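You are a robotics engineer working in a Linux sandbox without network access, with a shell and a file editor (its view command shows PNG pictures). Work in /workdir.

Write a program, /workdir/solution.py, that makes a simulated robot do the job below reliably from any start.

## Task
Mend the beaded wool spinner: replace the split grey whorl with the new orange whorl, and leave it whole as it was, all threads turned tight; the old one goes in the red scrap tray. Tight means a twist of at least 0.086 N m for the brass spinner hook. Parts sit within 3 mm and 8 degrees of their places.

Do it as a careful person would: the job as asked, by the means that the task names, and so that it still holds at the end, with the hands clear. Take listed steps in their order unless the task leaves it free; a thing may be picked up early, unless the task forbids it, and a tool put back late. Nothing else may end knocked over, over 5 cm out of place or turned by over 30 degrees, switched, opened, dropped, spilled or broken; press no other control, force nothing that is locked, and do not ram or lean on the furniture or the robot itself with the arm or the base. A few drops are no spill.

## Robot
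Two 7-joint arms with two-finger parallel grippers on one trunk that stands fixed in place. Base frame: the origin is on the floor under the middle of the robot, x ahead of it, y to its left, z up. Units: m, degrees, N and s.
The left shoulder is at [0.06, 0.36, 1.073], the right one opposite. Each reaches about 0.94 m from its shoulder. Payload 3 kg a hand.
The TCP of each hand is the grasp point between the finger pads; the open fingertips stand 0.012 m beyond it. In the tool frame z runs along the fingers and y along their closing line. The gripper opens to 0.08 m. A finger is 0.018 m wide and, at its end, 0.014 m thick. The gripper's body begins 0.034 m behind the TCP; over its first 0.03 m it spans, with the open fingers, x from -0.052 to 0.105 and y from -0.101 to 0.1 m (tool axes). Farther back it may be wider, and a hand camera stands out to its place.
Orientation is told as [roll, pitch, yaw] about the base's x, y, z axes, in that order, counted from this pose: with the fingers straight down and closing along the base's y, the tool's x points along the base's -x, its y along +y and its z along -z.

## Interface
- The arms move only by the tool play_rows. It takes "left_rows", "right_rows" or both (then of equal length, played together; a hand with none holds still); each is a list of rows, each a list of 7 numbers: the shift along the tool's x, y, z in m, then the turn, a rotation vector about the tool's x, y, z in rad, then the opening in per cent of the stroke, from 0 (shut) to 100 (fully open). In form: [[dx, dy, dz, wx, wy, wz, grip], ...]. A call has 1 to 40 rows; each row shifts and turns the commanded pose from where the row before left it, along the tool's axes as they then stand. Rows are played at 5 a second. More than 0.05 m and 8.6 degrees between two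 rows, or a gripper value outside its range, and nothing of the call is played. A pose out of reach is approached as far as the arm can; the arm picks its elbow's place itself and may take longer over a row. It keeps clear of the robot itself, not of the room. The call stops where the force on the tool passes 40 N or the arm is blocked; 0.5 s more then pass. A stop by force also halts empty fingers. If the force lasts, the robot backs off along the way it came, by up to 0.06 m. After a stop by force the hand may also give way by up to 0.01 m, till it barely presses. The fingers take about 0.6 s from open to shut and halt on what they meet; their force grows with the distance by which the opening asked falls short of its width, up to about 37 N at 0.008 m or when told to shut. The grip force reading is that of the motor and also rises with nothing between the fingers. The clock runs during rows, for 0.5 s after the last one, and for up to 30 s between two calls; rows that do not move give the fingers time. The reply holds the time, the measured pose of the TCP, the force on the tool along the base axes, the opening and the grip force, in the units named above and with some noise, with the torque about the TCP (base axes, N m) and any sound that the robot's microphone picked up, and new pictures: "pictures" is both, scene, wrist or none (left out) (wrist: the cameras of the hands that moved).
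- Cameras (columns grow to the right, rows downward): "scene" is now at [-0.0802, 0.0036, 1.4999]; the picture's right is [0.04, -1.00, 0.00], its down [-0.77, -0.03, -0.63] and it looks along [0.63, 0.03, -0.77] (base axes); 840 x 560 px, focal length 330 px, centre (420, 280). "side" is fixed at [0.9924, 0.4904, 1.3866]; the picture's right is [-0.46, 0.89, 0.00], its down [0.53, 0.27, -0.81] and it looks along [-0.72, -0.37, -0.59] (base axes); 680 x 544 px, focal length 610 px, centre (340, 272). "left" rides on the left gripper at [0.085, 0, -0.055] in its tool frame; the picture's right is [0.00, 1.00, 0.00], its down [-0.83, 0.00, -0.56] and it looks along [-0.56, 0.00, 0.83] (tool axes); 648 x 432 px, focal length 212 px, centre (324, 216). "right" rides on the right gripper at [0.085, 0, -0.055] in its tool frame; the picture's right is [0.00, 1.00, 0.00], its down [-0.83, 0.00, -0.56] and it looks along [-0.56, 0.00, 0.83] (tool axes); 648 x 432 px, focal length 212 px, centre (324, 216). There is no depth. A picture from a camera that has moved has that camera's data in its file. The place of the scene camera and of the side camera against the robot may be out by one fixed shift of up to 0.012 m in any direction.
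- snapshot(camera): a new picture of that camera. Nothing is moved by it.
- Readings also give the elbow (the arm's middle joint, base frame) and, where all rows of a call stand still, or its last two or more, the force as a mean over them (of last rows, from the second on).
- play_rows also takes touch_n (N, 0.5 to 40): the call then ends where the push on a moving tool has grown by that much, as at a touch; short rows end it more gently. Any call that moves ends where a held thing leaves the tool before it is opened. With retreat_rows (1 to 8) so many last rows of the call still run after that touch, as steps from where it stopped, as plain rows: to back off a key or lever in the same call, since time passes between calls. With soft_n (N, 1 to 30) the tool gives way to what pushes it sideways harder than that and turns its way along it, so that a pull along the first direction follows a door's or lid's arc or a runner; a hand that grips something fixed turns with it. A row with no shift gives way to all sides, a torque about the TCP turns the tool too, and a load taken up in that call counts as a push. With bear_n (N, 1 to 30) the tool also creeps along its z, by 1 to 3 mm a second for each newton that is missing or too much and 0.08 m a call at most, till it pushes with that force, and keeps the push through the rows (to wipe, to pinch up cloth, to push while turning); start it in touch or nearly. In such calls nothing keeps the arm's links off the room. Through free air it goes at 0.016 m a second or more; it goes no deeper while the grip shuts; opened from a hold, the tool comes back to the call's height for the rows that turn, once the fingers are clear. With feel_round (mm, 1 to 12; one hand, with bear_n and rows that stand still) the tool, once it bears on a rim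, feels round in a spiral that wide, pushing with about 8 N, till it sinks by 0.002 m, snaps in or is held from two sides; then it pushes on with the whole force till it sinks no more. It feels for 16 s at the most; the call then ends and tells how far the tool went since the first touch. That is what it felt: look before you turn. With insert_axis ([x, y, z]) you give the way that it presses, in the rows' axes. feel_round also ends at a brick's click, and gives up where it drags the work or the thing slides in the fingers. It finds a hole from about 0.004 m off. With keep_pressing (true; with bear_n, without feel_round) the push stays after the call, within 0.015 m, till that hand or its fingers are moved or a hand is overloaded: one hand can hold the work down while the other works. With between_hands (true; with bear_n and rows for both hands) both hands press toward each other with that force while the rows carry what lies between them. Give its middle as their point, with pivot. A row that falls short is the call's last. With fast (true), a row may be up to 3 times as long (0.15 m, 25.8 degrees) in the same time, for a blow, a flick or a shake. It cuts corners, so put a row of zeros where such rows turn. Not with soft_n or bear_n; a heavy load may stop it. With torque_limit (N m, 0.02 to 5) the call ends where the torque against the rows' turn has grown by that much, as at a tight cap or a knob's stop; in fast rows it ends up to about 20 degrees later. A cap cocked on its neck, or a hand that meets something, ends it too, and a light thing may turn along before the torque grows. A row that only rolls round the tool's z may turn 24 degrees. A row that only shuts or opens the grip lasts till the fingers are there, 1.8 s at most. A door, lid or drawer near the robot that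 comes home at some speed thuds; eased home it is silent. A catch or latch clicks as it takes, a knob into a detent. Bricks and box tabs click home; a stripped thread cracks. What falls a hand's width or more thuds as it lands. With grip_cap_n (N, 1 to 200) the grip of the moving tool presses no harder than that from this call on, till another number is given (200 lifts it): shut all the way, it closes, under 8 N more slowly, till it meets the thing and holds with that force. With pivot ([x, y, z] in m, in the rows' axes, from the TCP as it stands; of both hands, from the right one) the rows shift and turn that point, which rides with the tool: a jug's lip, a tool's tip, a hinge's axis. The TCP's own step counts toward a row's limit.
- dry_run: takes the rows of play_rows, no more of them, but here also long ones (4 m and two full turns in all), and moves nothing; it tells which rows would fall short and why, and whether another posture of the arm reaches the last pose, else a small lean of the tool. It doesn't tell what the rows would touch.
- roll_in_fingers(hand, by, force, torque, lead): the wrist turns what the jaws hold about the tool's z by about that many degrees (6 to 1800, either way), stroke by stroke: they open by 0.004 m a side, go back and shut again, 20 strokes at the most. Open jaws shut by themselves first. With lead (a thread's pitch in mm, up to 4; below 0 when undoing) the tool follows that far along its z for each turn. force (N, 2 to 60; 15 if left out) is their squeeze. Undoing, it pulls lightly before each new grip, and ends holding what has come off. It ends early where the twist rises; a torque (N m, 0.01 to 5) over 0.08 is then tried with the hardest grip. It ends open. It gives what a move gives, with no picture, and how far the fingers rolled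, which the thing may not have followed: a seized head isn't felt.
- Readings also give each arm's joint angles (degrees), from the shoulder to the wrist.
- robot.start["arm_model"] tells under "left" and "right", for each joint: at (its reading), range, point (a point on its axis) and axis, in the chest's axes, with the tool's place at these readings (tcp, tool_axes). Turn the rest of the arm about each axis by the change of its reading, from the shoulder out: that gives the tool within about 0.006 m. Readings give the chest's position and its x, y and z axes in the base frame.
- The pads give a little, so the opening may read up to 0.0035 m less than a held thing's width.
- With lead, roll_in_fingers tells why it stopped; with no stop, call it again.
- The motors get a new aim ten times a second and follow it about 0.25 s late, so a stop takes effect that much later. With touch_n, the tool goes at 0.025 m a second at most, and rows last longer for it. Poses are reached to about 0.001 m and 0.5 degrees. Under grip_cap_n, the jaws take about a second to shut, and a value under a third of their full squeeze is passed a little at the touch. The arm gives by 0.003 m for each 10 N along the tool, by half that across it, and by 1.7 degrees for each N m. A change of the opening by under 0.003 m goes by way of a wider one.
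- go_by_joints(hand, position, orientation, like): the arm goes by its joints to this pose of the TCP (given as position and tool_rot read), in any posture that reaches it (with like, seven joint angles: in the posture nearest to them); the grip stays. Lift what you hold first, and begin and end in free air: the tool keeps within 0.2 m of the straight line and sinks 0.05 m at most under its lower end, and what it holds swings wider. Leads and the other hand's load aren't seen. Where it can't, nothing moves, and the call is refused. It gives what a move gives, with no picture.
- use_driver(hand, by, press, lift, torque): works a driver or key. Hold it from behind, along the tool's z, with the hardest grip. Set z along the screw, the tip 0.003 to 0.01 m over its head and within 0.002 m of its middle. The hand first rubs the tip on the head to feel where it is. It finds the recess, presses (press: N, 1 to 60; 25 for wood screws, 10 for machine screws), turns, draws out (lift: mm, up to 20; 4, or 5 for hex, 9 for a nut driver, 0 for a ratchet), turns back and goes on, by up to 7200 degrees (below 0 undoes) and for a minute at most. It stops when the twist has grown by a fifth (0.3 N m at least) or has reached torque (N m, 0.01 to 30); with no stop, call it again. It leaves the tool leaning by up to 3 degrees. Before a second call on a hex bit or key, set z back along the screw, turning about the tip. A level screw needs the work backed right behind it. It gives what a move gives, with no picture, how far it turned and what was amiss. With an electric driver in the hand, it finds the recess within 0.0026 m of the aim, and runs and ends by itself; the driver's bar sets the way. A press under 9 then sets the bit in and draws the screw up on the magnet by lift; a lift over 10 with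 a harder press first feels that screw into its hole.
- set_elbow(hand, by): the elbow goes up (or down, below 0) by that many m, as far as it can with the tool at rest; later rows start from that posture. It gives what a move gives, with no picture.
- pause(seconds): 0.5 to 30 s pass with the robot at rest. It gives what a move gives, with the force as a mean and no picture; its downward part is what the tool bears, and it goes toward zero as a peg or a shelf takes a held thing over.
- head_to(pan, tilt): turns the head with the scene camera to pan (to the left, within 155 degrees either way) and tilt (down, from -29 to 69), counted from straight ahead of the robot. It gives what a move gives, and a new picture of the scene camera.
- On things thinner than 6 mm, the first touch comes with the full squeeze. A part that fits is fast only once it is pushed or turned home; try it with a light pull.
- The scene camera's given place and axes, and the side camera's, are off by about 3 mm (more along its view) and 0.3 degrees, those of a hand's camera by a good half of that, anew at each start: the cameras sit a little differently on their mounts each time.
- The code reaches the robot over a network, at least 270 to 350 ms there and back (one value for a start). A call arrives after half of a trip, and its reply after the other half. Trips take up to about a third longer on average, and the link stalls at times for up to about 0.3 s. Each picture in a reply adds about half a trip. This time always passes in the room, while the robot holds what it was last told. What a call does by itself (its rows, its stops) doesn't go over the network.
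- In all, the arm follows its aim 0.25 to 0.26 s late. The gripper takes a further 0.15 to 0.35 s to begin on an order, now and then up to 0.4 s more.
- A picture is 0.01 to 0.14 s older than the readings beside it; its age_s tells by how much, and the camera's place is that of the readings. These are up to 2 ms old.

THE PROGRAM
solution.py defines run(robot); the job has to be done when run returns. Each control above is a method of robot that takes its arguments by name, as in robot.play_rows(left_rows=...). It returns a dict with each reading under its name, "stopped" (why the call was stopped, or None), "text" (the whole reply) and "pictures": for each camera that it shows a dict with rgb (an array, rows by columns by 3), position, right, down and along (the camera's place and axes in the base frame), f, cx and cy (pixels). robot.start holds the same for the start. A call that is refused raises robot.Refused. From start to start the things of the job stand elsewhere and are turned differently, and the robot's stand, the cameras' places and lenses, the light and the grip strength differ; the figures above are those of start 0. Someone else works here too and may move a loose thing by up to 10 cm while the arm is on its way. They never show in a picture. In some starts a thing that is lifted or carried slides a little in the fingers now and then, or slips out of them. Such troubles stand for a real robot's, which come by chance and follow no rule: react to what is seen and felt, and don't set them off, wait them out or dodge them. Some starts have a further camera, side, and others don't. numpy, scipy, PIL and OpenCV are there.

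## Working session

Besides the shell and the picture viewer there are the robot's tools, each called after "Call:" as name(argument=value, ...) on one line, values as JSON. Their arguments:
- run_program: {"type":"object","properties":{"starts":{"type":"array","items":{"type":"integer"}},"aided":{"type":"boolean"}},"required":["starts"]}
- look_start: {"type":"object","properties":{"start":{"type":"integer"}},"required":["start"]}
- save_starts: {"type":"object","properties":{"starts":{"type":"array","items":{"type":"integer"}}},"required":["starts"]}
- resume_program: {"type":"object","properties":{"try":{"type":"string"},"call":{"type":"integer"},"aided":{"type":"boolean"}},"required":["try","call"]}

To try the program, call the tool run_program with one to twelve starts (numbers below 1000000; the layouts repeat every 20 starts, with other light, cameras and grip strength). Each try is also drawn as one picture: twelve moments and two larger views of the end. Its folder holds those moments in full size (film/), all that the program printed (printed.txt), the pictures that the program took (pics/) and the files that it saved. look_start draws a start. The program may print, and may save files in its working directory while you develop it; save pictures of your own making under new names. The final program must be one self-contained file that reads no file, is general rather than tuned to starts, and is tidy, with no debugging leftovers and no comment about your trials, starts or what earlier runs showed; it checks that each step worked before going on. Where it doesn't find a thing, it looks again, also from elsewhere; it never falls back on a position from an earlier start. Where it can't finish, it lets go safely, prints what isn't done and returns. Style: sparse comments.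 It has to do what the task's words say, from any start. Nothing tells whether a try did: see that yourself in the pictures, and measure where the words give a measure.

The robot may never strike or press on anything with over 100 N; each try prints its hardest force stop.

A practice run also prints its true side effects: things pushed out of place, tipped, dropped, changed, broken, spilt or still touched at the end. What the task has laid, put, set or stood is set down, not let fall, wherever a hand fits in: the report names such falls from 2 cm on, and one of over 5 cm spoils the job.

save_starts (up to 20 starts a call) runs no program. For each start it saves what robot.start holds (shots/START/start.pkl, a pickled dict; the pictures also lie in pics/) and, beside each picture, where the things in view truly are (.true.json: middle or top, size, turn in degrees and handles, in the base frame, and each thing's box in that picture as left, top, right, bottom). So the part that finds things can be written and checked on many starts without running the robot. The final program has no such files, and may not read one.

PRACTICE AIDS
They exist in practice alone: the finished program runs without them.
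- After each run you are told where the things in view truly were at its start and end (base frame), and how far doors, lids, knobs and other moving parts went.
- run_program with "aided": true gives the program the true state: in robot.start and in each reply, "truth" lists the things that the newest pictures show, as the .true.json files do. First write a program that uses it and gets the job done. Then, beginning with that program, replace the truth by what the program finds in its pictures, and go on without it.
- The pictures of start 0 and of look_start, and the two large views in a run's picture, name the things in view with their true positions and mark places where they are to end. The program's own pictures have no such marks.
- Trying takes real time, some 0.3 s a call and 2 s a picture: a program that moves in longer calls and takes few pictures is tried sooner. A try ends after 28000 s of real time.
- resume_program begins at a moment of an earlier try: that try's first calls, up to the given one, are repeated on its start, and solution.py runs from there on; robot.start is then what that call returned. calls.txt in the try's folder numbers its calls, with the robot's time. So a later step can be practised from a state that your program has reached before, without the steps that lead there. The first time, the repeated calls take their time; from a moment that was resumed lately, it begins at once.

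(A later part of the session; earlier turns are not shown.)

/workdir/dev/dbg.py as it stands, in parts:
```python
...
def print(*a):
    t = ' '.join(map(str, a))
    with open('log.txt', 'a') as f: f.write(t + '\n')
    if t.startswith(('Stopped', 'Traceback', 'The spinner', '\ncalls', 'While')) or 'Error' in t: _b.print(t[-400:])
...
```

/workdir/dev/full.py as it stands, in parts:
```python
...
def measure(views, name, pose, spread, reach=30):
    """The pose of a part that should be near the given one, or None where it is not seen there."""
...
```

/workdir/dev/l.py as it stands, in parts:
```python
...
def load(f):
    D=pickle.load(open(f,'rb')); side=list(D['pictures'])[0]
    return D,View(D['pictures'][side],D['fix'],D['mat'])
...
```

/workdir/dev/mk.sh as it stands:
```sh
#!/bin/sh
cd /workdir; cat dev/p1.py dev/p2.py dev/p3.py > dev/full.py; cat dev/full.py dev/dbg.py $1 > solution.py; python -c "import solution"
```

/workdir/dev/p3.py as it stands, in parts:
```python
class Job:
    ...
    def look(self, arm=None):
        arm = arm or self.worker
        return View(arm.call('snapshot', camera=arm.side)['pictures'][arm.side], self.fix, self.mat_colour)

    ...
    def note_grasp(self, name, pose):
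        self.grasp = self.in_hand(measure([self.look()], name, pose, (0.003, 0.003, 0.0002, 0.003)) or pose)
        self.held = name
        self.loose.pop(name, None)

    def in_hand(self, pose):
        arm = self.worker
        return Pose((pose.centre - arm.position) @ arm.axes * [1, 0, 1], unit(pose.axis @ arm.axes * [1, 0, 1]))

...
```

Call:
run_program(starts=[40,43,46,48,49,50,51,52,55,57,58,59], aided=true)

```text
start 40: the program ran to its end; ended at 220 s after 119 calls; force stops 0; side effects: sp hook is still touched; picture: runs/019_start40/film.png
truly, at the start (base frame, m): new orange whorl middle [0.488, 0.153, 0.755], turned 140.0 degrees; purple spinner bead middle [0.532, 0.112, 0.884], turned -135.0 degrees; pink spinner bead middle [0.532, 0.112, 0.898], turned -135.0 degrees; brass spinner hook middle [0.532, 0.112, 0.92], turned -135.0 degrees; split grey whorl middle [0.532, 0.112, 0.87], turned -135.0 degrees; red scrap tray inside top [0.625, 0.163, 0.752], turned -135.0 degrees; spinner shaft middle [0.532, 0.112, 0.83], turned -135.0 degrees; brown mending board middle [0.535, 0.115, 0.766], turned -135.0 degrees
truly, at the end (base frame, m): new orange whorl middle [0.488, 0.153, 0.755], turned 140.0 degrees; purple spinner bead middle [0.532, 0.112, 0.884], turned -134.0 degrees; pink spinner bead middle [0.532, 0.112, 0.898], turned -134.0 degrees; brass spinner hook middle [0.532, 0.111, 0.964], turned 97.0 degrees; split grey whorl middle [0.532, 0.112, 0.87], turned -134.0 degrees; red scrap tray inside top [0.625, 0.163, 0.752], turned -135.0 degrees; spinner shaft middle [0.532, 0.111, 0.83], turned -135.0 degrees; brown mending board middle [0.535, 0.115, 0.766], turned -135.0 degrees; red scrap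 tray middle [0.625, 0.163, 0.759], turned -135.0 degrees; yellow beaded t-shirt middle [0.813, 0.379, 0.762], its own corners (two of the hem, then the upper outer ends) [[0.741, 0.386, 0.756], [0.765, 0.407, 0.741], [0.795, 0.356, 0.741], [0.848, 0.49, 0.741]], the middle of its top edge [0.848, 0.366, 0.744], 23% lying open
py", line 723, in park
    name, pitch = self.held, float(np.clip(self.level_pitch(), -18, 35))
                                           ~~~~~~~~~~~~~~~~^^
  File "solution.py", line 702, in level_pitch
    return float(np.degrees(np.arctan2(self.grasp.axis[0], -self.grasp.axis[2])))
                                       ^^^^^^^^^^^^^^^
AttributeError: 'NoneType' object has no attribute 'axis'


calls 119 pics 18 sim 219.8 real 414

start 43: the program ran to its end; ended at 217 s after 124 calls; force stops 0; side effects: sp hook is still touched; picture: runs/019_start43/film.png
truly, at the start (base frame, m): new orange whorl middle [0.507, -0.026, 0.755], turned 162.0 degrees; purple spinner bead middle [0.567, 0.006, 0.884], turned -135.0 degrees; pink spinner bead middle [0.567, 0.006, 0.898], turned -135.0 degrees; brass spinner hook middle [0.567, 0.006, 0.92], turned -135.0 degrees; split grey whorl middle [0.567, 0.006, 0.87], turned -135.0 degrees; red scrap tray inside top [0.66, 0.057, 0.752], turned -135.0 degrees; spinner shaft middle [0.567, 0.006, 0.83], turned -135.0 degrees; brown mending board middle [0.571, 0.009, 0.766], turned -135.0 degrees
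truly, at the end (base frame, m): new orange whorl middle [0.507, -0.027, 0.755], turned 162.0 degrees; purple spinner bead middle [0.566, 0.005, 0.884], turned -133.0 degrees; pink spinner bead middle [0.566, 0.005, 0.898], turned -133.0 degrees; brass spinner hook middle [0.566, 0.005, 0.964], turned 96.0 degrees; split grey whorl middle [0.566, 0.005, 0.87], turned -132.0 degrees; red scrap tray inside top [0.66, 0.056, 0.752], turned -135.0 degrees; spinner shaft middle [0.566, 0.005, 0.83], turned -132.0 degrees; brown mending board middle [0.57, 0.009, 0.766], turned -135.0 degrees; red scrap tray middle [0.66, 0.056, 0.759], turned -135.0 degrees; yellow beaded t-shirt middle [0.848, 0.273, 0.762], its own corners (two of the hem, then the upper outer ends) [[0.776, 0.28, 0.756], [0.801, 0.301, 0.741], [0.83, 0.25, 0.741], [0.883, 0.384, 0.741]], the middle of its top edge [0.884, 0.259, 0.744], 23% lying open
py", line 723, in park
    name, pitch = self.held, float(np.clip(self.level_pitch(), -18, 35))
                                           ~~~~~~~~~~~~~~~~^^
  File "solution.py", line 702, in level_pitch
    return float(np.degrees(np.arctan2(self.grasp.axis[0], -self.grasp.axis[2])))
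                                       ^^^^^^^^^^^^^^^
AttributeError: 'NoneType' object has no attribute 'axis'


calls 124 pics 18 sim 216.8 real 438

start 46: the program ran to its end; ended at 217 s after 128 calls; force stops 0; side effects: sp hook is still touched; picture: runs/019_start46/film.png
truly, at the start (base frame, m): new orange whorl middle [0.484, 0.012, 0.755], turned -71.0 degrees; purple spinner bead middle [0.567, 0.006, 0.884], turned -135.0 degrees; pink spinner bead middle [0.567, 0.006, 0.898], turned -135.0 degrees; brass spinner hook middle [0.567, 0.006, 0.92], turned -135.0 degrees; split grey whorl middle [0.567, 0.006, 0.87], turned -135.0 degrees; red scrap tray inside top [0.637, 0.061, 0.754], turned 94.0 degrees; spinner shaft middle [0.567, 0.006, 0.83], turned -135.0 degrees; red scrap tray middle [0.637, 0.061, 0.761], turned 94.0 degrees; brown mending board middle [0.571, 0.009, 0.766], turned -135.0 degrees
truly, at the end (base frame, m): new orange whorl middle [0.485, 0.012, 0.755], turned -71.0 degrees; purple spinner bead middle [0.568, 0.006, 0.884], turned -131.0 degrees; pink spinner bead middle [0.568, 0.006, 0.898], turned -131.0 degrees; brass spinner hook middle [0.569, 0.006, 0.964], turned 97.0 degrees; split grey whorl middle [0.568, 0.006, 0.87], turned -132.0 degrees; red scrap tray inside top [0.637, 0.061, 0.754], turned 94.0 degrees; spinner shaft middle [0.568, 0.006, 0.83], turned -132.0 degrees; brown mending board middle [0.571, 0.009, 0.766], turned -135.0 degrees; red scrap tray middle [0.637, 0.061, 0.761], turned 94.0 degrees; yellow beaded t-shirt middle [0.848, 0.273, 0.762], its own corners (two of the hem, then the upper outer ends) [[0.776, 0.28, 0.756], [0.801, 0.301, 0.741], [0.83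, 0.25, 0.741], [0.883, 0.384, 0.741]], the middle of its top edge [0.884, 0.259, 0.744], 23% lying open
py", line 723, in park
    name, pitch = self.held, float(np.clip(self.level_pitch(), -18, 35))
                                           ~~~~~~~~~~~~~~~~^^
  File "solution.py", line 702, in level_pitch
    return float(np.degrees(np.arctan2(self.grasp.axis[0], -self.grasp.axis[2])))
                                       ^^^^^^^^^^^^^^^
AttributeError: 'NoneType' object has no attribute 'axis'


calls 128 pics 18 sim 216.4 real 436

start 48: the program ran to its end; ended at 217 s after 125 calls; force stops 0; side effects: sp hook is still touched; picture: runs/019_start48/film.png
truly, at the start (base frame, m): new orange whorl middle [0.548, -0.005, 0.755], turned 150.0 degrees; purple spinner bead middle [0.602, -0.03, 0.884], turned -135.0 degrees; pink spinner bead middle [0.602, -0.03, 0.898], turned -135.0 degrees; brass spinner hook middle [0.602, -0.03, 0.92], turned -135.0 degrees; split grey whorl middle [0.602, -0.03, 0.87], turned -135.0 degrees; red scrap tray inside top [0.668, 0.034, 0.752], turned -41.0 degrees; spinner shaft middle [0.602, -0.03, 0.83], turned -135.0 degrees
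truly, at the end (base frame, m): new orange whorl middle [0.548, -0.005, 0.755], turned 150.0 degrees; purple spinner bead middle [0.602, -0.03, 0.884], turned -133.0 degrees; pink spinner bead middle [0.602, -0.03, 0.898], turned -133.0 degrees; brass spinner hook middle [0.602, -0.032, 0.965], turned 96.0 degrees; split grey whorl middle [0.602, -0.03, 0.87], turned -133.0 degrees; red scrap tray inside top [0.667, 0.033, 0.752], turned -41.0 degrees; spinner shaft middle [0.602, -0.031, 0.83], turned -134.0 degrees; brown mending board middle [0.606, -0.027, 0.766], turned -135.0 degrees; red scrap tray middle [0.667, 0.033, 0.759], turned -41.0 degrees; yellow beaded t-shirt middle [0.883, 0.237, 0.762], its own corners (two of the hem, then the upper outer ends) [[0.811, 0.245, 0.756], [0.836, 0.265, 0.741], [0.865, 0.215, 0.741], [0.918, 0.348, 0.741]], the middle of its top edge [0.919, 0.224, 0.744], 23% lying open
py", line 723, in park
    name, pitch = self.held, float(np.clip(self.level_pitch(), -18, 35))
                                           ~~~~~~~~~~~~~~~~^^
  File "solution.py", line 702, in level_pitch
    return float(np.degrees(np.arctan2(self.grasp.axis[0], -self.grasp.axis[2])))
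                                       ^^^^^^^^^^^^^^^
AttributeError: 'NoneType' object has no attribute 'axis'


calls 125 pics 18 sim 216.7 real 444

start 49: the program ran to its end; ended at 218 s after 117 calls; force stops 0; side effects: sp hook is still touched; picture: runs/019_start49/film.png
truly, at the start (base frame, m): new orange whorl middle [0.623, -0.1, 0.756], turned -88.0 degrees; purple spinner bead middle [0.602, -0.03, 0.884], turned -135.0 degrees; pink spinner bead middle [0.602, -0.03, 0.898], turned -135.0 degrees; brass spinner hook middle [0.602, -0.03, 0.92], turned -135.0 degrees; split grey whorl middle [0.602, -0.03, 0.87], turned -135.0 degrees; red scrap tray inside top [0.696, 0.021, 0.752], turned -135.0 degrees; spinner shaft middle [0.602, -0.03, 0.83], turned -135.0 degrees
truly, at the end (base frame, m): new orange whorl middle [0.622, -0.098, 0.755], turned -87.0 degrees; purple spinner bead middle [0.601, -0.03, 0.884], turned -136.0 degrees; pink spinner bead middle [0.6, -0.031, 0.898], turned -136.0 degrees; brass spinner hook middle [0.602, -0.031, 0.963], turned 95.0 degrees; split grey whorl middle [0.601, -0.03, 0.87], turned -136.0 degrees; red scrap tray inside top [0.696, 0.022, 0.752], turned -135.0 degrees; spinner shaft middle [0.601, -0.03, 0.83], turned -137.0 degrees; brown mending board middle [0.606, -0.026, 0.766], turned -135.0 degrees; red scrap tray middle [0.696, 0.022, 0.759], turned -135.0 degrees; yellow beaded t-shirt middle [0.883, 0.237, 0.762], its own corners (two of the hem, then the upper outer ends) [[0.811, 0.245, 0.756], [0.836, 0.265, 0.741], [0.865, 0.215, 0.741], [0.918, 0.348, 0.741]], the middle of its top edge [0.919, 0.224, 0.744], 23% lying open
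py", line 723, in park
    name, pitch = self.held, float(np.clip(self.level_pitch(), -18, 35))
                                           ~~~~~~~~~~~~~~~~^^
  File "solution.py", line 702, in level_pitch
    return float(np.degrees(np.arctan2(self.grasp.axis[0], -self.grasp.axis[2])))
                                       ^^^^^^^^^^^^^^^
AttributeError: 'NoneType' object has no attribute 'axis'


calls 117 pics 18 sim 218.2 real 437

start 50: the program ran to its end; ended at 218 s after 116 calls; force stops 0; side effects: sp hook is still touched; picture: runs/019_start50/film.png
truly, at the start (base frame, m): new orange whorl middle [0.595, 0.012, 0.756], turned -175.0 degrees; purple spinner bead middle [0.602, 0.112, 0.884], turned -135.0 degrees; pink spinner bead middle [0.602, 0.112, 0.898], turned -135.0 degrees; brass spinner hook middle [0.602, 0.112, 0.92], turned -135.0 degrees; split grey whorl middle [0.602, 0.112, 0.87], turned -135.0 degrees; red scrap tray inside top [0.696, 0.163, 0.752], turned -135.0 degrees; spinner shaft middle [0.602, 0.112, 0.83], turned -135.0 degrees
truly, at the end (base frame, m): new orange whorl middle [0.593, 0.011, 0.756], turned -175.0 degrees; purple spinner bead middle [0.602, 0.113, 0.884], turned -130.0 degrees; pink spinner bead middle [0.602, 0.114, 0.898], turned -130.0 degrees; brass spinner hook middle [0.602, 0.114, 0.963], turned 98.0 degrees; split grey whorl middle [0.602, 0.113, 0.87], turned -130.0 degrees; red scrap tray inside top [0.695, 0.161, 0.752], turned -135.0 degrees; spinner shaft middle [0.602, 0.112, 0.83], turned -130.0 degrees; brown mending board middle [0.605, 0.114, 0.766], turned -135.0 degrees; red scrap tray middle [0.695, 0.161, 0.759], turned -135.0 degrees; yellow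 beaded t-shirt middle [0.883, 0.379, 0.762], its own corners (two of the hem, then the upper outer ends) [[0.811, 0.386, 0.756], [0.836, 0.407, 0.741], [0.865, 0.356, 0.741], [0.918, 0.49, 0.741]], the middle of its top edge [0.919, 0.366, 0.744], 23% lying open
py", line 723, in park
    name, pitch = self.held, float(np.clip(self.level_pitch(), -18, 35))
                                           ~~~~~~~~~~~~~~~~^^
  File "solution.py", line 702, in level_pitch
    return float(np.degrees(np.arctan2(self.grasp.axis[0], -self.grasp.axis[2])))
                                       ^^^^^^^^^^^^^^^
AttributeError: 'NoneType' object has no attribute 'axis'


calls 116 pics 18 sim 217.6 real 427

start 51: the program ran to its end; ended at 232 s after 126 calls; force stops 0; side effects: sp hook is still touched; picture: runs/019_start51/film.png
truly, at the start (base frame, m): new orange whorl middle [0.618, 0.049, 0.755], turned 35.0 degrees; purple spinner bead middle [0.602, 0.112, 0.884], turned -135.0 degrees; pink spinner bead middle [0.602, 0.112, 0.898], turned -135.0 degrees; brass spinner hook middle [0.602, 0.112, 0.92], turned -135.0 degrees; split grey whorl middle [0.602, 0.112, 0.87], turned -135.0 degrees; red scrap tray inside top [0.666, 0.171, 0.752], turned 55.0 degrees; spinner shaft middle [0.602, 0.112, 0.83], turned -135.0 degrees; red scrap tray middle [0.666, 0.171, 0.759], turned 55.0 degrees; brown mending board middle [0.606, 0.115, 0.766], turned -135.0 degrees
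truly, at the end (base frame, m): new orange whorl middle [0.618, 0.048, 0.755], turned 35.0 degrees; purple spinner bead middle [0.603, 0.113, 0.884], turned -131.0 degrees; pink spinner bead middle [0.603, 0.114, 0.898], turned -131.0 degrees; brass spinner hook middle [0.604, 0.114, 0.964], turned 97.0 degrees; split grey whorl middle [0.603, 0.113, 0.87], turned -131.0 degrees; red scrap tray inside top [0.666, 0.17, 0.752], turned 55.0 degrees; spinner shaft middle [0.603, 0.112, 0.83], turned -131.0 degrees; brown mending board middle [0.606, 0.114, 0.766], turned -135.0 degrees; red scrap tray middle [0.666, 0.17, 0.759], turned 55.0 degrees; yellow beaded t-shirt middle [0.883, 0.379, 0.762], its own corners (two of the hem, then the upper outer ends) [[0.811, 0.386, 0.756], [0.836, 0.407, 0.741], [0.865, 0.356, 0.741], [0.918, 0.49, 0.741]], the middle of its top edge [0.919, 0.366, 0.744], 23% lying open
py", line 723, in park
    name, pitch = self.held, float(np.clip(self.level_pitch(), -18, 35))
                                           ~~~~~~~~~~~~~~~~^^
  File "solution.py", line 702, in level_pitch
    return float(np.degrees(np.arctan2(self.grasp.axis[0], -self.grasp.axis[2])))
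                                       ^^^^^^^^^^^^^^^
AttributeError: 'NoneType' object has no attribute 'axis'


calls 126 pics 18 sim 231.6 real 459

start 52: the program ran to its end; ended at 238 s after 134 calls; force stops 0; side effects: sp hook is still touched; picture: runs/019_start52/film.png
truly, at the start (base frame, m): new orange whorl middle [0.525, -0.099, 0.755], turned 40.0 degrees; purple spinner bead middle [0.638, -0.065, 0.884], turned -135.0 degrees; pink spinner bead middle [0.638, -0.065, 0.898], turned -135.0 degrees; brass spinner hook middle [0.638, -0.065, 0.92], turned -135.0 degrees; split grey whorl middle [0.638, -0.065, 0.87], turned -135.0 degrees; red scrap tray inside top [0.611, -0.146, 0.752], turned -139.0 degrees; red scrap tray middle [0.611, -0.146, 0.759], turned -139.0 degrees; spinner shaft middle [0.638, -0.065, 0.83], turned -135.0 degrees
truly, at the end (base frame, m): new orange whorl middle [0.524, -0.099, 0.755], turned 40.0 degrees; purple spinner bead middle [0.638, -0.065, 0.884], turned -133.0 degrees; pink spinner bead middle [0.637, -0.066, 0.898], turned -135.0 degrees; brass spinner hook middle [0.637, -0.065, 0.963], turned 95.0 degrees; split grey whorl middle [0.638, -0.065, 0.87], turned -133.0 degrees; red scrap tray inside top [0.611, -0.146, 0.752], turned -139.0 degrees; spinner shaft middle [0.637, -0.065, 0.83], turned -133.0 degrees; brown mending board middle [0.641, -0.062, 0.766], turned -135.0 degrees; red scrap tray middle [0.611, -0.146, 0.759], turned -139.0 degrees; yellow beaded t-shirt middle [0.919, 0.202, 0.762], its own corners (two of the hem, then the upper outer ends) [[0.847, 0.209, 0.756], [0.871, 0.23, 0.741], [0.901, 0.179, 0.741], [0.954, 0.313, 0.741]], the middle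 of its top edge [0.955, 0.189, 0.744], 23% lying open
py", line 723, in park
    name, pitch = self.held, float(np.clip(self.level_pitch(), -18, 35))
                                           ~~~~~~~~~~~~~~~~^^
  File "solution.py", line 702, in level_pitch
    return float(np.degrees(np.arctan2(self.grasp.axis[0], -self.grasp.axis[2])))
                                       ^^^^^^^^^^^^^^^
AttributeError: 'NoneType' object has no attribute 'axis'


calls 134 pics 18 sim 237.7 real 452

start 55: the program ran to its end; ended at 225 s after 123 calls; force stops 0; side effects: sp hook is still touched; picture: runs/019_start55/film.png
truly, at the start (base frame, m): new orange whorl middle [0.45, 0.039, 0.755], turned -4.0 degrees; purple spinner bead middle [0.567, 0.076, 0.884], turned -135.0 degrees; pink spinner bead middle [0.567, 0.076, 0.898], turned -135.0 degrees; brass spinner hook middle [0.567, 0.076, 0.92], turned -135.0 degrees; split grey whorl middle [0.567, 0.076, 0.87], turned -135.0 degrees; red scrap tray inside top [0.648, 0.107, 0.752], turned 50.0 degrees; spinner shaft middle [0.567, 0.076, 0.83], turned -135.0 degrees; brown mending board middle [0.571, 0.08, 0.766], turned -135.0 degrees; red scrap tray middle [0.648, 0.107, 0.759], turned 50.0 degrees
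truly, at the end (base frame, m): new orange whorl middle [0.45, 0.038, 0.755], turned -4.0 degrees; purple spinner bead middle [0.567, 0.075, 0.884], turned -129.0 degrees; pink spinner bead middle [0.567, 0.075, 0.898], turned -129.0 degrees; brass spinner hook middle [0.565, 0.077, 0.963], turned 97.0 degrees; split grey whorl middle [0.567, 0.075, 0.87], turned -129.0 degrees; red scrap tray inside top [0.647, 0.107, 0.752], turned 50.0 degrees; spinner shaft middle [0.567, 0.075, 0.83], turned -129.0 degrees; brown mending board middle [0.57, 0.079, 0.766], turned -135.0 degrees; red scrap tray middle [0.647, 0.107, 0.759], turned 50.0 degrees; yellow beaded t-shirt middle [0.848, 0.344, 0.762], its own corners (two of the hem, then the upper outer ends) [[0.776, 0.351, 0.756], [0.801, 0.371, 0.741], [0.83, 0.321, 0.741], [0.883, 0.454, 0.741]], the middle of its top edge [0.884, 0.33, 0.744], 23% lying open
py", line 723, in park
    name, pitch = self.held, float(np.clip(self.level_pitch(), -18, 35))
                                           ~~~~~~~~~~~~~~~~^^
  File "solution.py", line 702, in level_pitch
    return float(np.degrees(np.arctan2(self.grasp.axis[0], -self.grasp.axis[2])))
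                                       ^^^^^^^^^^^^^^^
AttributeError: 'NoneType' object has no attribute 'axis'


calls 123 pics 18 sim 224.3 real 450

start 57: the program ran to its end; ended at 231 s after 124 calls; force stops 0; side effects: sp hook is still touched; picture: runs/019_start57/film.png
truly, at the start (base frame, m): new orange whorl middle [0.549, 0.021, 0.755], turned 120.0 degrees; purple spinner bead middle [0.638, 0.076, 0.884], turned -135.0 degrees; pink spinner bead middle [0.638, 0.076, 0.898], turned -135.0 degrees; brass spinner hook middle [0.638, 0.076, 0.92], turned -135.0 degrees; split grey whorl middle [0.638, 0.076, 0.87], turned -135.0 degrees; red scrap tray inside top [0.731, 0.127, 0.752], turned -135.0 degrees; spinner shaft middle [0.638, 0.076, 0.83], turned -135.0 degrees; red scrap tray middle [0.731, 0.127, 0.759], turned -135.0 degrees; brown mending board middle [0.641, 0.08, 0.766], turned -135.0 degrees
truly, at the end (base frame, m): new orange whorl middle [0.55, 0.02, 0.755], turned 120.0 degrees; purple spinner bead middle [0.64, 0.077, 0.884], turned -131.0 degrees; pink spinner bead middle [0.64, 0.077, 0.898], turned -131.0 degrees; brass spinner hook middle [0.641, 0.076, 0.965], turned 96.0 degrees; split grey whorl middle [0.64, 0.077, 0.87], turned -131.0 degrees; red scrap tray inside top [0.732, 0.127, 0.752], turned -135.0 degrees; spinner shaft middle [0.639, 0.077, 0.83], turned -132.0 degrees; brown mending board middle [0.642, 0.08, 0.766], turned -135.0 degrees; red scrap tray middle [0.732, 0.127, 0.759], turned -135.0 degrees; yellow beaded t-shirt middle [0.919, 0.344, 0.762], its own corners (two of the hem, then the upper outer ends) [[0.847, 0.351, 0.756], [0.871, 0.371, 0.741], [0.901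, 0.321, 0.741], [0.954, 0.454, 0.741]], the middle of its top edge [0.955, 0.33, 0.744], 23% lying open
py", line 723, in park
    name, pitch = self.held, float(np.clip(self.level_pitch(), -18, 35))
                                           ~~~~~~~~~~~~~~~~^^
  File "solution.py", line 702, in level_pitch
    return float(np.degrees(np.arctan2(self.grasp.axis[0], -self.grasp.axis[2])))
                                       ^^^^^^^^^^^^^^^
AttributeError: 'NoneType' object has no attribute 'axis'


calls 124 pics 18 sim 230.6 real 460

start 58: the program ran to its end; ended at 223 s after 124 calls; force stops 0; side effects: sp hook is still touched; picture: runs/019_start58/film.png
truly, at the start (base frame, m): new orange whorl middle [0.688, -0.031, 0.755], turned 82.0 degrees; purple spinner bead middle [0.747, -0.045, 0.884], turned -90.0 degrees; pink spinner bead middle [0.747, -0.045, 0.898], turned -90.0 degrees; brass spinner hook middle [0.747, -0.045, 0.92], turned -90.0 degrees; split grey whorl middle [0.747, -0.045, 0.87], turned -90.0 degrees; red scrap tray inside top [0.777, 0.057, 0.752], turned -90.0 degrees; yellow beaded t-shirt middle [0.757, 0.342, 0.762], its own corners (two of the hem, then the upper outer ends) [[0.701, 0.296, 0.756], [0.704, 0.328, 0.741], [0.76, 0.313, 0.741], [0.703, 0.446, 0.741]], the middle of its top edge [0.792, 0.358, 0.744], 23% lying open; spinner shaft middle [0.747, -0.045, 0.83], turned -90.0 degrees; red scrap tray middle [0.777, 0.057, 0.759], turned -90.0 degrees
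truly, at the end (base frame, m): new orange whorl middle [0.688, -0.031, 0.755], turned 82.0 degrees; purple spinner bead middle [0.746, -0.045, 0.884], turned -89.0 degrees; pink spinner bead middle [0.746, -0.045, 0.898], turned -89.0 degrees; brass spinner hook middle [0.747, -0.045, 0.965], turned 142.0 degrees; split grey whorl middle [0.746, -0.045, 0.87], turned -89.0 degrees; red scrap tray inside top [0.777, 0.057, 0.752], turned -90.0 degrees; spinner shaft middle [0.746, -0.045, 0.83], turned -89.0 degrees; brown mending board middle [0.747, -0.04, 0.766], turned -90.0 degrees; red scrap tray middle [0.777, 0.057, 0.759], turned -90.0 degrees; yellow beaded t-shirt middle [0.757, 0.342, 0.762], its own corners (two of the hem, then the upper outer ends) [[0.701, 0.296, 0.756], [0.704, 0.328, 0.741], [0.76, 0.313, 0.741], [0.703, 0.446, 0.741]], the middle of its top edge [0.792, 0.358, 0.744], 23% lying open
py", line 723, in park
    name, pitch = self.held, float(np.clip(self.level_pitch(), -18, 35))
                                           ~~~~~~~~~~~~~~~~^^
  File "solution.py", line 702, in level_pitch
    return float(np.degrees(np.arctan2(self.grasp.axis[0], -self.grasp.axis[2])))
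                                       ^^^^^^^^^^^^^^^
AttributeError: 'NoneType' object has no attribute 'axis'


calls 124 pics 18 sim 222.7 real 424

start 59: the program ran to its end; ended at 227 s after 124 calls; force stops 0; side effects: sp hook is still touched; picture: runs/019_start59/film.png
truly, at the start (base frame, m): new orange whorl middle [0.645, -0.164, 0.747], turned -82.0 degrees; purple spinner bead middle [0.638, 0.006, 0.884], turned -135.0 degrees; pink spinner bead middle [0.638, 0.006, 0.898], turned -135.0 degrees; brass spinner hook middle [0.638, 0.006, 0.92], turned -135.0 degrees; split grey whorl middle [0.638, 0.006, 0.87], turned -135.0 degrees; red scrap tray inside top [0.674, 0.094, 0.752], turned 125.0 degrees; spinner shaft middle [0.638, 0.006, 0.83], turned -135.0 degrees; red scrap tray middle [0.674, 0.094, 0.759], turned 125.0 degrees; brown mending board middle [0.641, 0.009, 0.766], turned -135.0 degrees; yellow beaded t-shirt middle [0.919, 0.273, 0.762], its own corners (two of the hem, then the upper outer ends) [[0.847, 0.28, 0.756], [0.871, 0.301, 0.741], [0.901, 0.25, 0.741], [0.954, 0.384, 0.741]], the middle of its top edge [0.955, 0.26, 0.744], 23% lying open
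truly, at the end (base frame, m): new orange whorl middle [0.645, -0.164, 0.747], turned -82.0 degrees; purple spinner bead middle [0.638, 0.006, 0.884], turned -134.0 degrees; pink spinner bead middle [0.638, 0.006, 0.898], turned -134.0 degrees; brass spinner hook middle [0.638, 0.007, 0.964], turned 96.0 degrees; split grey whorl middle [0.639, 0.006, 0.87], turned -134.0 degrees; red scrap tray inside top [0.673, 0.093, 0.752], turned 125.0 degrees; spinner shaft middle [0.638, 0.005, 0.83], turned -135.0 degrees; brown mending board middle [0.641, 0.009, 0.766], turned -135.0 degrees; red scrap tray middle [0.673, 0.093, 0.759], turned 125.0 degrees; yellow beaded t-shirt middle [0.919, 0.273, 0.762], its own corners (two of the hem, then the upper outer ends) [[0.847, 0.28, 0.756], [0.871, 0.301, 0.741], [0.901, 0.25, 0.741], [0.954, 0.384, 0.741]], the middle of its top edge [0.955, 0.26, 0.744], 23% lying open
py", line 723, in park
    name, pitch = self.held, float(np.clip(self.level_pitch(), -18, 35))
                                           ~~~~~~~~~~~~~~~~^^
  File "solution.py", line 702, in level_pitch
    return float(np.degrees(np.arctan2(self.grasp.axis[0], -self.grasp.axis[2])))
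                                       ^^^^^^^^^^^^^^^
AttributeError: 'NoneType' object has no attribute 'axis'


calls 124 pics 18 sim 227.1 real 417
```

```bash
cd /workdir; cut -c1-190 runs/019_start40/log.txt | tail -42; python - <<'EOF'
s=open('dev/p3.py').read()
a="""        self.held = name
        self.grasp = self.in_hand(measure([self.look()], name, pose, (0.003, 0.003, 0.0002, 0.003)) or pose)
"""
b="""        self.grasp = self.in_hand(measure([self.look()], name, pose, (0.003, 0.003, 0.0002, 0.003)) or pose)
        self.held = name
"""
assert a in s
open('dev/p3.py','w').write(s.replace(a,b))
EOF
sh dev/mk.sh; grep -h "comes_off" runs/019_*/log.txt | awk '{print $4}' | tr '\n' ' '; grep -h "Could not" runs/019_*/log.txt
```

```text
#25 t38.5 > unscrew(hook,P([0.5312 0.1111 0.9117] [-0. -0.]))
  #33 steady() -> None p [0.531  0.1087 0.8504] w 0.0184 F [0.7, 0.4, 0.3]
  #38 sight(hook,-142.0012) -> P([0.5301 0.1113 0.9117] [-0.  0.]) [hook [0.531, 0.112, 0.92] y-135.0 t0] collar [0.5313 0.1111]
  #45 stroke([0.5301 0.1113 0.9117],-142.0012,90) -> None yaw -52.0 p [0.5316 0.1119 0.9189] w 0.0168 F [0.8, -2.1, 2.2] M [-0.06, 0.02, 0.03]
  #50 steady() -> None p [0.5317 0.1115 0.8307] w 0.008 F [0.4, -0.6, 2.6]
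  #56 sight(hook,-219.8238) -> P([0.531  0.1117 0.912 ] [-0.  0.]) [hook [0.531, 0.112, 0.92] y-45.0 t0] collar [0.5313 0.1112]
  #63 stroke([0.531  0.1117 0.912 ],-219.8238,288) -> None yaw 68.2 p [0.5319 0.1117 0.9198] w 0.0171 F [-0.5, 0.5, -1.0] M [0.01, 0.03, 0.02]
  #70 stroke([0.531  0.1117 0.9128],-219.8238,288) -> None yaw 68.2 p [0.5312 0.1118 0.9206] w 0.0171 F [1.1, 1.2, -2.6] M [0.04, 0.0, 0.02]
  #74 stroke([0.531  0.1117 0.9136],-219.8238,288) -> None yaw 68.2 p [0.5307 0.1119 0.9219] w 0.0173 F [2.3, -0.2, 0.7] M [0.0, -0.04, 0.03]
  #79 stroke([0.531  0.1117 0.9144],-219.8238,288) -> None yaw 68.2 p [0.5317 0.1125 0.9221] w 0.0173 F [0.7, -0.2, 0.1] M [0.01, -0.01, 0.02]
  #85 sight(hook,-219.8238) -> P([0.5311 0.1113 0.9152] [0.1 0.1]) [hook [0.531, 0.112, 0.923] y26.0 t0] collar [0.5314 0.111 ]
  #92 stroke([0.5311 0.1113 0.9152],-219.8238,288) -> None yaw 68.2 p [0.5314 0.1109 0.9232] w 0.017 F [0.3, -0.1, -2.7] M [-0.05, 0.01, 0.03]
  #98 stroke([0.5311 0.1113 0.916 ],-219.8238,288) -> None yaw 68.2 p [0.5314 0.1119 0.9241] w 0.0172 F [0.8, -0.1, -3.5] M [-0.01, -0.03, 0.0]
  #103 stroke([0.5311 0.1113 0.9168],-219.8238,288) -> None yaw 68.2 p [0.5311 0.1105 0.9247] w 0.0173 F [0.0, -0.7, -3.4] M [-0.01, 0.0, -0.01]
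  #106 comes_off() -> False 
  #111 stroke([0.5311 0.1113 0.9176],-219.8238,288) -> None yaw 68.2 p [0.5316 0.1118 0.9255] w 0.017 F [0.8, 1.0, -0.1] M [-0.04, -0.02, 0.03]
  #113 comes_off() -> True 
#119 t219.8 > park()
 run
    else: _run(_Tap(robot))
          ~~~~^^^^^^^^^^^^^
  File "solution.py", line 1054, in run
    job.retire()
    ~~~~~~~~~~^^
  File "solution.py", line 1010, in retire
    step()
    ~~~~^^
  File "solution.py", line 1008, in <lambda>
    for step in (self.recover, lambda: self.held and self.park(), self.lay_down, self.rise):
                                                     ~~~~~~~~~^^
  File "solution.py", line 1109, in f
    r = g(self, *a, **k); w = self.worker
  File "solution.py", line 723, in park
    name, pitch = self.held, float(np.clip(self.level_pitch(), -18, 35))
                                           ~~~~~~~~~~~~~~~~^^
  File "solution.py", line 702, in level_pitch
    return float(np.degrees(np.arctan2(self.grasp.axis[0], -self.grasp.axis[2])))
                                       ^^^^^^^^^^^^^^^
AttributeError: 'NoneType' object has no attribute 'axis'


calls 119 pics 18 sim 219.8 real 414
False True False True False True False True False True False True False True False True False True False True False True False False True 
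```

Call:
run_program(starts=[40,52,58], aided=true)

```text
start 40: the program ran to its end; ended at 958 s after 531 calls; force stops 0; side effects: none; picture: runs/020_start40/film.png
truly, at the start (base frame, m): new orange whorl middle [0.488, 0.153, 0.755], turned 140.0 degrees; purple spinner bead middle [0.532, 0.112, 0.884], turned -135.0 degrees; pink spinner bead middle [0.532, 0.112, 0.898], turned -135.0 degrees; brass spinner hook middle [0.532, 0.112, 0.92], turned -135.0 degrees; split grey whorl middle [0.532, 0.112, 0.87], turned -135.0 degrees; red scrap tray inside top [0.625, 0.163, 0.752], turned -135.0 degrees; spinner shaft middle [0.532, 0.112, 0.83], turned -135.0 degrees; brown mending board middle [0.535, 0.115, 0.766], turned -135.0 degrees
truly, at the end (base frame, m): new orange whorl middle [0.529, 0.112, 0.87], turned 130.0 degrees; purple spinner bead middle [0.529, 0.112, 0.884], turned 129.0 degrees; pink spinner bead middle [0.529, 0.111, 0.898], turned 153.0 degrees; brass spinner hook middle [0.528, 0.111, 0.92], turned 102.0 degrees; split grey whorl middle [0.621, 0.161, 0.759], turned -58.0 degrees; red scrap tray inside top [0.625, 0.163, 0.752], turned -135.0 degrees; spinner shaft middle [0.53, 0.112, 0.83], turned -146.0 degrees; red scrap tray middle [0.625, 0.163, 0.759], turned -135.0 degrees; brown mending board middle [0.535, 0.116, 0.766], turned -135.0 degrees; yellow beaded t-shirt middle [0.813, 0.379, 0.762], its own corners (two of the hem, then the upper outer ends) [[0.741, 0.386, 0.756], [0.765, 0.407, 0.741], [0.795, 0.356, 0.741], [0.848, 0.49, 0.741]], the middle of its top edge [0.848, 0.366, 0.744], 23% lying open
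The spinner is mended.

calls 531 pics 102 sim 957.2 real 977

start 52: the program ran to its end; ended at 1018 s after 575 calls; force stops 0; side effects: none; picture: runs/020_start52/film.png
truly, at the start (base frame, m): new orange whorl middle [0.525, -0.099, 0.755], turned 40.0 degrees; purple spinner bead middle [0.638, -0.065, 0.884], turned -135.0 degrees; pink spinner bead middle [0.638, -0.065, 0.898], turned -135.0 degrees; brass spinner hook middle [0.638, -0.065, 0.92], turned -135.0 degrees; split grey whorl middle [0.638, -0.065, 0.87], turned -135.0 degrees; red scrap tray inside top [0.611, -0.146, 0.752], turned -139.0 degrees; red scrap tray middle [0.611, -0.146, 0.759], turned -139.0 degrees; spinner shaft middle [0.638, -0.065, 0.83], turned -135.0 degrees
truly, at the end (base frame, m): new orange whorl middle [0.639, -0.064, 0.87], turned -1.0 degrees; purple spinner bead middle [0.639, -0.064, 0.884], turned 171.0 degrees; pink spinner bead middle [0.639, -0.064, 0.898], turned -27.0 degrees; brass spinner hook middle [0.639, -0.064, 0.92], turned -145.0 degrees; split grey whorl middle [0.611, -0.144, 0.759], turned -115.0 degrees; red scrap tray inside top [0.611, -0.144, 0.752], turned -139.0 degrees; spinner shaft middle [0.638, -0.063, 0.83], turned -175.0 degrees; red scrap tray middle [0.611, -0.144, 0.759], turned -139.0 degrees; brown mending board middle [0.641, -0.06, 0.766], turned -135.0 degrees
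The spinner is mended.

calls 575 pics 100 sim 1017.2 real 1027

start 58: the program ran to its end; ended at 916 s after 515 calls; force stops 0; side effects: none; picture: runs/020_start58/film.png
truly, at the start (base frame, m): new orange whorl middle [0.688, -0.031, 0.755], turned 82.0 degrees; purple spinner bead middle [0.747, -0.045, 0.884], turned -90.0 degrees; pink spinner bead middle [0.747, -0.045, 0.898], turned -90.0 degrees; brass spinner hook middle [0.747, -0.045, 0.92], turned -90.0 degrees; split grey whorl middle [0.747, -0.045, 0.87], turned -90.0 degrees; red scrap tray inside top [0.777, 0.057, 0.752], turned -90.0 degrees; yellow beaded t-shirt middle [0.757, 0.342, 0.762], its own corners (two of the hem, then the upper outer ends) [[0.701, 0.296, 0.756], [0.704, 0.328, 0.741], [0.76, 0.313, 0.741], [0.703, 0.446, 0.741]], the middle of its top edge [0.792, 0.358, 0.744], 23% lying open; spinner shaft middle [0.747, -0.045, 0.83], turned -90.0 degrees; red scrap tray middle [0.777, 0.057, 0.759], turned -90.0 degrees
truly, at the end (base frame, m): new orange whorl middle [0.746, -0.044, 0.87], turned 77.0 degrees; purple spinner bead middle [0.746, -0.044, 0.884], turned 17.0 degrees; pink spinner bead middle [0.746, -0.044, 0.898], turned 167.0 degrees; brass spinner hook middle [0.746, -0.044, 0.92], turned -177.0 degrees; split grey whorl middle [0.775, 0.06, 0.759], turned 161.0 degrees; red scrap tray inside top [0.776, 0.058, 0.752], turned -90.0 degrees; spinner shaft middle [0.746, -0.044, 0.83], turned -96.0 degrees; brown mending board middle [0.746, -0.039, 0.766], turned -90.0 degrees; red scrap tray middle [0.776, 0.058, 0.759], turned -90.0 degrees
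The spinner is mended.

calls 515 pics 100 sim 915.1 real 916
```

```bash
cd /workdir; for s in 40 52 58; do echo == $s; grep "!!\|Could\|tray_plan" runs/020_start$s/log.txt | cut -c1-170; awk '/> screw_on/{p=1} p' runs/020_start$s/log.txt | grep -v -- "-288\|!!" | sed 's/stroke(\[[^]]*\]/stroke(/; s/ \[-*0\.[0-9]* *-*0\.[0-9]* *\])/)/' | cut -c1-165; done
```

```text
== 40
  !! #116 hook moved [0.531 0.111 0.923] -> [0.531 0.111 0.935] tilt 1
  !! #124 in hand hook off [ 2.1  0.3 -2.7] tilt 0 pitch -0 w 0.0165
  #202 tray_plan() -> (0.0000,-0.0526,True) 
  !! #278 purple moved [0.535 0.207 0.755] -> [0.488 0.159 0.755] tilt 0
Could not put on the purple bead: it is no longer where it was seen. Trying again.
#382 t678.3 > screw_on()
  #394 steady() -> None p [0.531  0.1117 0.8295] w 0.0081 F [-0.1, 0.0, 0.3]
  #398 sight(pin,74.1559,0.0943) -> P([0.5301 0.1108 0.9115]) [shaft [0.531, 0.112, 0.83] y-139.0 t0] collar [0.5307 0.1112] grasp [-0.6841 -0.      7.2403]
  #405 peck([0.5301 0.1108 0.9115],0.0050) -> 0.0011 off [ 0.1 -0.  -1.1] F [0.1, -0.1, 0.0]
  #408 comes_off() -> False 
  #430 sight(hook,74.1559) -> P([0.5297 0.1096 0.9147]) [hook [0.53, 0.11, 0.923] y51.0 t1] collar [0.5307 0.1112]
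  #452 sight(hook,74.1559) -> P([0.5298 0.1092 0.9123] [ 0.1 -0. ]) [hook [0.53, 0.109, 0.921] y-89.0 t1] collar [0.5307 0.1112]
  #459 sight(hook) -> P([0.5296 0.1092 0.9125]) [hook [0.53, 0.11, 0.921] y-89.0 t1] collar [0.5307 0.1112]
#459 t834.6 > tighten()
  #468 steady() -> None p [0.5306 0.1098 0.8507] w 0.0188 F [-0.7, 0.4, -0.1]
  #473 sight(hook,-51.9471) -> P([0.53   0.1089 0.9118] [ 0. -0.]) [hook [0.53, 0.109, 0.92] y-89.0 t1] collar [0.5309 0.1117]
  #480 stroke(,-51.9471,-90) -> None yaw -141.9 p [0.5299 0.1097 0.9183] w 0.0172 F [0.5, 0.6, -0.3] M [-0.01, 0.03, 0.01]
  #485 stroke(,-51.9471,-90) -> stopped in row 35  yaw -133.4 p [0.5293 0.1082 0.9182] w 0.017 F [-0.6, -0.4, 0.0] M [-0.03, -0.02, -0.05]
  #490 stroke(,-51.9471,-90) -> stopped in row 3 ( yaw -54.4 p [0.53   0.1088 0.9186] w 0.0171 F [-1.2, 0.2, 0.1] M [0.0, -0.03, -0.08]
#496 t909.7 > straighten()
  #500 sight(hook) -> P([0.5293 0.1084 0.9119]) [hook [0.53, 0.109, 0.92] y102.0 t2] collar [0.531  0.1115]
  #508 stroke(,-54.3998,0) -> None yaw -54.4 p [0.5287 0.1086 0.9189] w 0.0178 F [-0.2, 0.1, -0.4] M [0.01, 0.02, -0.04]
  #516 sight(hook) -> P([0.5284 0.1114 0.9113]) [hook [0.529, 0.112, 0.92] y102.0 t1] collar [0.5309 0.1117]
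  #524 stroke(,-54.3998,0) -> None yaw -54.4 p [0.5285 0.111  0.918 ] w 0.0173 F [0.0, 0.5, -0.3] M [0.0, -0.03, 0.0]
#526 t952.4 > bring(grey,scrap,is_scrapped)
  #531 survey {'grey': [0.631, 0.16]} tray ([0.6215 0.1635 0.7586],45) spots 362 seen ['grey']
The spinner is mended.

calls 531 pics 102 sim 957.2 real 977
== 52
  !! #131 hook moved [ 0.638 -0.065  0.923] -> [ 0.637 -0.065  0.933] tilt 0
  #218 tray_plan() -> (-150.0000,0.3914,False) 
  !! #222 in hand grey off [ 0.3  0.2 -1.6] tilt 0 pitch 0 w 0.052
  !! #252 in hand orange off [0.6 0.2 2.5] tilt 14 pitch -14 w 0.0518
  !! #254 in hand orange off [ 0.3 -0.   3.8] tilt 14 pitch -14 w 0.0518
  !! #327 in hand purple off [0.  0.4 3. ] tilt 18 pitch 0 w 0.0172
  !! #329 in hand purple off [-0.5  0.3  3.1] tilt 18 pitch 0 w 0.0172
  !! #368 in hand pink off [ 1.8 -0.4 -0.8] tilt 0 pitch -0 w 0.0176
#399 t694.8 > screw_on()
  #411 steady() -> None p [ 0.6365 -0.066   0.831 ] w 0.0078 F [1.4, -0.9, -0.5]
  #415 sight(pin,65.6275,-0.0015) -> P([ 0.6361 -0.0645  0.9115]) [shaft [0.637, -0.064, 0.83] y-134.0 t0] collar [ 0.6368 -0.0651] grasp [2.3856 0.     6.176 ]
  #420 peck([ 0.6361 -0.0645  0.9115],0.0050) -> -0.0008 off [ 0.1 -0.2  0.8] F [1.0, -1.3, 0.5]
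  #423 comes_off() -> False 
  #445 sight(hook,65.6275) -> P([ 0.6366 -0.0636  0.916 ]) [hook [0.637, -0.063, 0.924] y-161.0 t0] collar [ 0.6368 -0.0651]
  #468 sight(hook,65.6275) -> P([ 0.6366 -0.0638  0.9136] [ 0. -0.]) [hook [0.637, -0.064, 0.922] y56.0 t0] collar [ 0.6368 -0.0651]
  #482 sight(hook,65.6275) -> P([ 0.6363 -0.0644  0.913 ] [ 0. -0.]) [hook [0.637, -0.064, 0.921] y129.0 t1] collar [ 0.6368 -0.0651]
  #497 sight(hook,65.6275) -> P([ 0.6368 -0.0637  0.9115]) [hook [0.637, -0.064, 0.92] y-144.0 t0] collar [ 0.6368 -0.0651]
  #504 sight(hook) -> P([ 0.6366 -0.0637  0.9117]) [hook [0.637, -0.063, 0.92] y-144.0 t0] collar [ 0.6368 -0.0651]
#504 t906.3 > tighten()
  #513 steady() -> None p [ 0.6356 -0.0664  0.8507] w 0.0187 F [0.0, -0.1, 0.5]
  #518 sight(hook,-69.9223) -> P([ 0.6347 -0.0665  0.9122]) [hook [0.635, -0.067, 0.92] y-138.0 t2] collar [ 0.637  -0.0634]
  #529 stroke(,-69.9223,-90) -> stopped in row 3 ( yaw -75.7 p [ 0.6348 -0.0659  0.92  ] w 0.0169 F [1.5, 1.0, -0.1] M [0.06, -0.02, -0.08]
  #535 stroke(,-69.9223,-90) -> stopped in row 3 ( yaw -71.5 p [ 0.6348 -0.0662  0.9195] w 0.0165 F [0.6, -0.3, 0.4] M [-0.06, -0.05, -0.03]
#541 t964.8 > straighten()
  #545 sight(hook) -> P([ 0.6343 -0.0667  0.9118]) [hook [0.635, -0.067, 0.92] y-145.0 t2] collar [ 0.637  -0.0635]
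  #555 stroke(,-71.4998,0) -> None yaw -71.5 p [ 0.6348 -0.0663  0.9191] w 0.0171 F [0.0, 0.3, 0.0] M [0.0, -0.03, 0.04]
  #563 sight(hook) -> P([ 0.6378 -0.0638  0.9115]) [hook [0.639, -0.064, 0.92] y-145.0 t0] collar [ 0.6371 -0.0634]
#563 t997.7 > bring(grey,scrap,is_scrapped)
  #567 survey {'grey': [0.608, -0.147]} tray ([ 0.6112 -0.145   0.7587],39) spots 426 seen []
  #571 sight(grey) -> None [grey [0.611, -0.144, 0.759] y-115.0 t0] collar [ 0.6371 -0.0634]
  #575 survey {'grey': [0.61, -0.145]} tray ([ 0.6106 -0.144   0.7587],39) spots 404 seen ['grey']
The spinner is mended.

calls 575 pics 100 sim 1017.2 real 1027
== 58
  !! #124 hook moved [ 0.746 -0.045  0.924] -> [ 0.746 -0.046  0.935] tilt 0
  !! #132 in hand hook off [ 3.6  0.6 -1.5] tilt 0 pitch 0 w 0.0168
  #201 tray_plan() -> (50.0000,-12.1287,False) 
  !! #205 in hand grey off [0.1 0.8 0.9] tilt 12 pitch -12 w 0.0525
  !! #209 in hand grey off [ 0.2 -0.2  0.3] tilt 12 pitch -12 w 0.0525
  !! #244 in hand orange off [ 1.2 -0.6 -0.6] tilt 3 pitch -9 w 0.0522
  !! #246 in hand orange off [ 0.8 -0.  -0.8] tilt 3 pitch -9 w 0.0522
  !! #312 in hand pink off [ 0.  -0.4  0.1] tilt 3 pitch -0 w 0.0174
#349 t622.5 > screw_on()
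  #359 steady() -> None p [ 0.746  -0.0452  0.8312] w 0.0077 F [0.5, 0.4, 0.0]
  #363 sight(pin,216.6200,-0.2031) -> P([ 0.745  -0.0449  0.9126]) [shaft [0.746, -0.045, 0.83] y-89.0 t1] collar [ 0.7463 -0.0457] grasp [0.2014 0.     6.5554]
  #370 peck([ 0.745  -0.0449  0.9126],0.0050) -> 0.0016 off [-0.4  0.6 -1.6] F [0.5, -2.2, -0.7]
  #373 comes_off() -> False 
  #393 sight(hook,216.6200) -> P([ 0.7446 -0.0438  0.9164] [ 0.1 -0. ]) [hook [0.745, -0.043, 0.924] y135.0 t1] collar [ 0.7461 -0.0456]
  #417 sight(hook,216.6200) -> P([ 0.7448 -0.0439  0.914 ]) [hook [0.745, -0.044, 0.922] y-9.0 t1] collar [ 0.7463 -0.0452]
  #430 sight(hook,216.6200) -> P([ 0.7443 -0.0424  0.9136] [ 0. -0.]) [hook [0.744, -0.042, 0.921] y81.0 t1] collar [ 0.7453 -0.0443]
  #443 sight(hook,216.6200) -> P([ 0.7443 -0.0426  0.9127]) [hook [0.744, -0.042, 0.92] y-172.0 t1] collar [ 0.7455 -0.0439]
  #450 sight(hook) -> P([ 0.7442 -0.0426  0.9122]) [hook [0.744, -0.042, 0.92] y-172.0 t1] collar [ 0.7457 -0.0441]
#450 t822.2 > tighten()
  #456 steady() -> None p [ 0.7446 -0.042   0.8521] w 0.0186 F [0.6, 0.3, 0.3]
  #461 sight(hook,156.5033) -> P([ 0.7434 -0.0405  0.9125]) [hook [0.744, -0.04, 0.92] y-170.0 t2] collar [ 0.7453 -0.044 ]
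  #468 stroke(,156.5033,-90) -> stopped in row 2 ( yaw 153.3 p [ 0.7434 -0.0403  0.9191] w 0.0171 F [-0.7, 0.6, 0.1] M [-0.04, -0.04, -0.04]
  #472 stroke(,156.5033,-90) -> stopped in row 3 ( yaw 152.6 p [ 0.7433 -0.0402  0.9193] w 0.0169 F [-0.2, 0.7, -0.4] M [0.02, 0.02, -0.07]
#478 t866.0 > straighten()
  #482 sight(hook) -> P([ 0.7437 -0.0409  0.9123]) [hook [0.744, -0.04, 0.92] y-177.0 t2] collar [ 0.7454 -0.0441]
  #491 stroke(,152.6000,0) -> None yaw 152.6 p [ 0.7435 -0.0413  0.9189] w 0.0174 F [0.0, 0.0, 0.1] M [-0.01, -0.01, 0.0]
  #500 sight(hook) -> P([ 0.7466 -0.0442  0.9127]) [hook [0.747, -0.044, 0.92] y-177.0 t0] collar [ 0.7453 -0.0441]
  #508 stroke(,152.6000,0) -> None yaw 152.6 p [ 0.7464 -0.0439  0.9197] w 0.0175 F [-0.3, 1.1, 0.8] M [-0.04, 0.0, 0.02]
#510 t910.7 > bring(grey,scrap,is_scrapped)
  #515 survey {'grey': [0.774, 0.067]} tray ([0.7761 0.057  0.7595],0) spots 295 seen ['grey']
The spinner is mended.

calls 515 pics 100 sim 915.1 real 916
```

```bash
cd /workdir; python - <<'EOF'
import glob,pickle,re
for d,n in [('017_start0',348),('018_start21',354),('018_start22',328),('018_start27',409),('020_start40',398),('020_start52',415),('020_start58',363)]:
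    s=''
    for f in sorted(glob.glob(f'runs/{d}/q*.pkl')):
        k=int(f[-8:-4])
        if k<n: continue
        D=pickle.load(open(f,'rb')); T={t['name']:t for t in D['truth']}
        h=T.get('brass spinner hook'); sh=T.get('spinner shaft')
        if h and sh:
            x=f" {(h['yaw']-sh['yaw'])%360:.0f}@{h['centre'][2]}"
            if not s.endswith(x): s+=x
    print(d,s)
EOF
grep -n "" runs/020_start58/calls.txt | sed -n 368,376p
```

```text
017_start0  270@0.963 187@0.923 45@0.92 259@0.92
018_start21  256@0.961 185@0.923 41@0.92
018_start22  262@0.961 192@0.923 48@0.92 47@0.92 48@0.92
018_start27  242@0.962 171@0.923 29@0.92 230@0.92
020_start40  261@0.962 195@0.923 56@0.921 56@0.92 247@0.92 248@0.92
020_start52  45@0.962 335@0.924 195@0.922 37@0.921 35@0.92 29@0.92 30@0.92
020_start58  297@0.963 226@0.924 82@0.922 288@0.921 285@0.92 286@0.92 279@0.92
368:368 654.5 s play_rows
369:369 655.5 s play_rows
370:370 658.0 s play_rows
371:371 663.8 s play_rows
372:372 665.7 s play_rows
373:373 666.7 s play_rows
374:374 668.2 s play_rows
375:375 671.4 s play_rows
376:376 672.4 s play_rows
```

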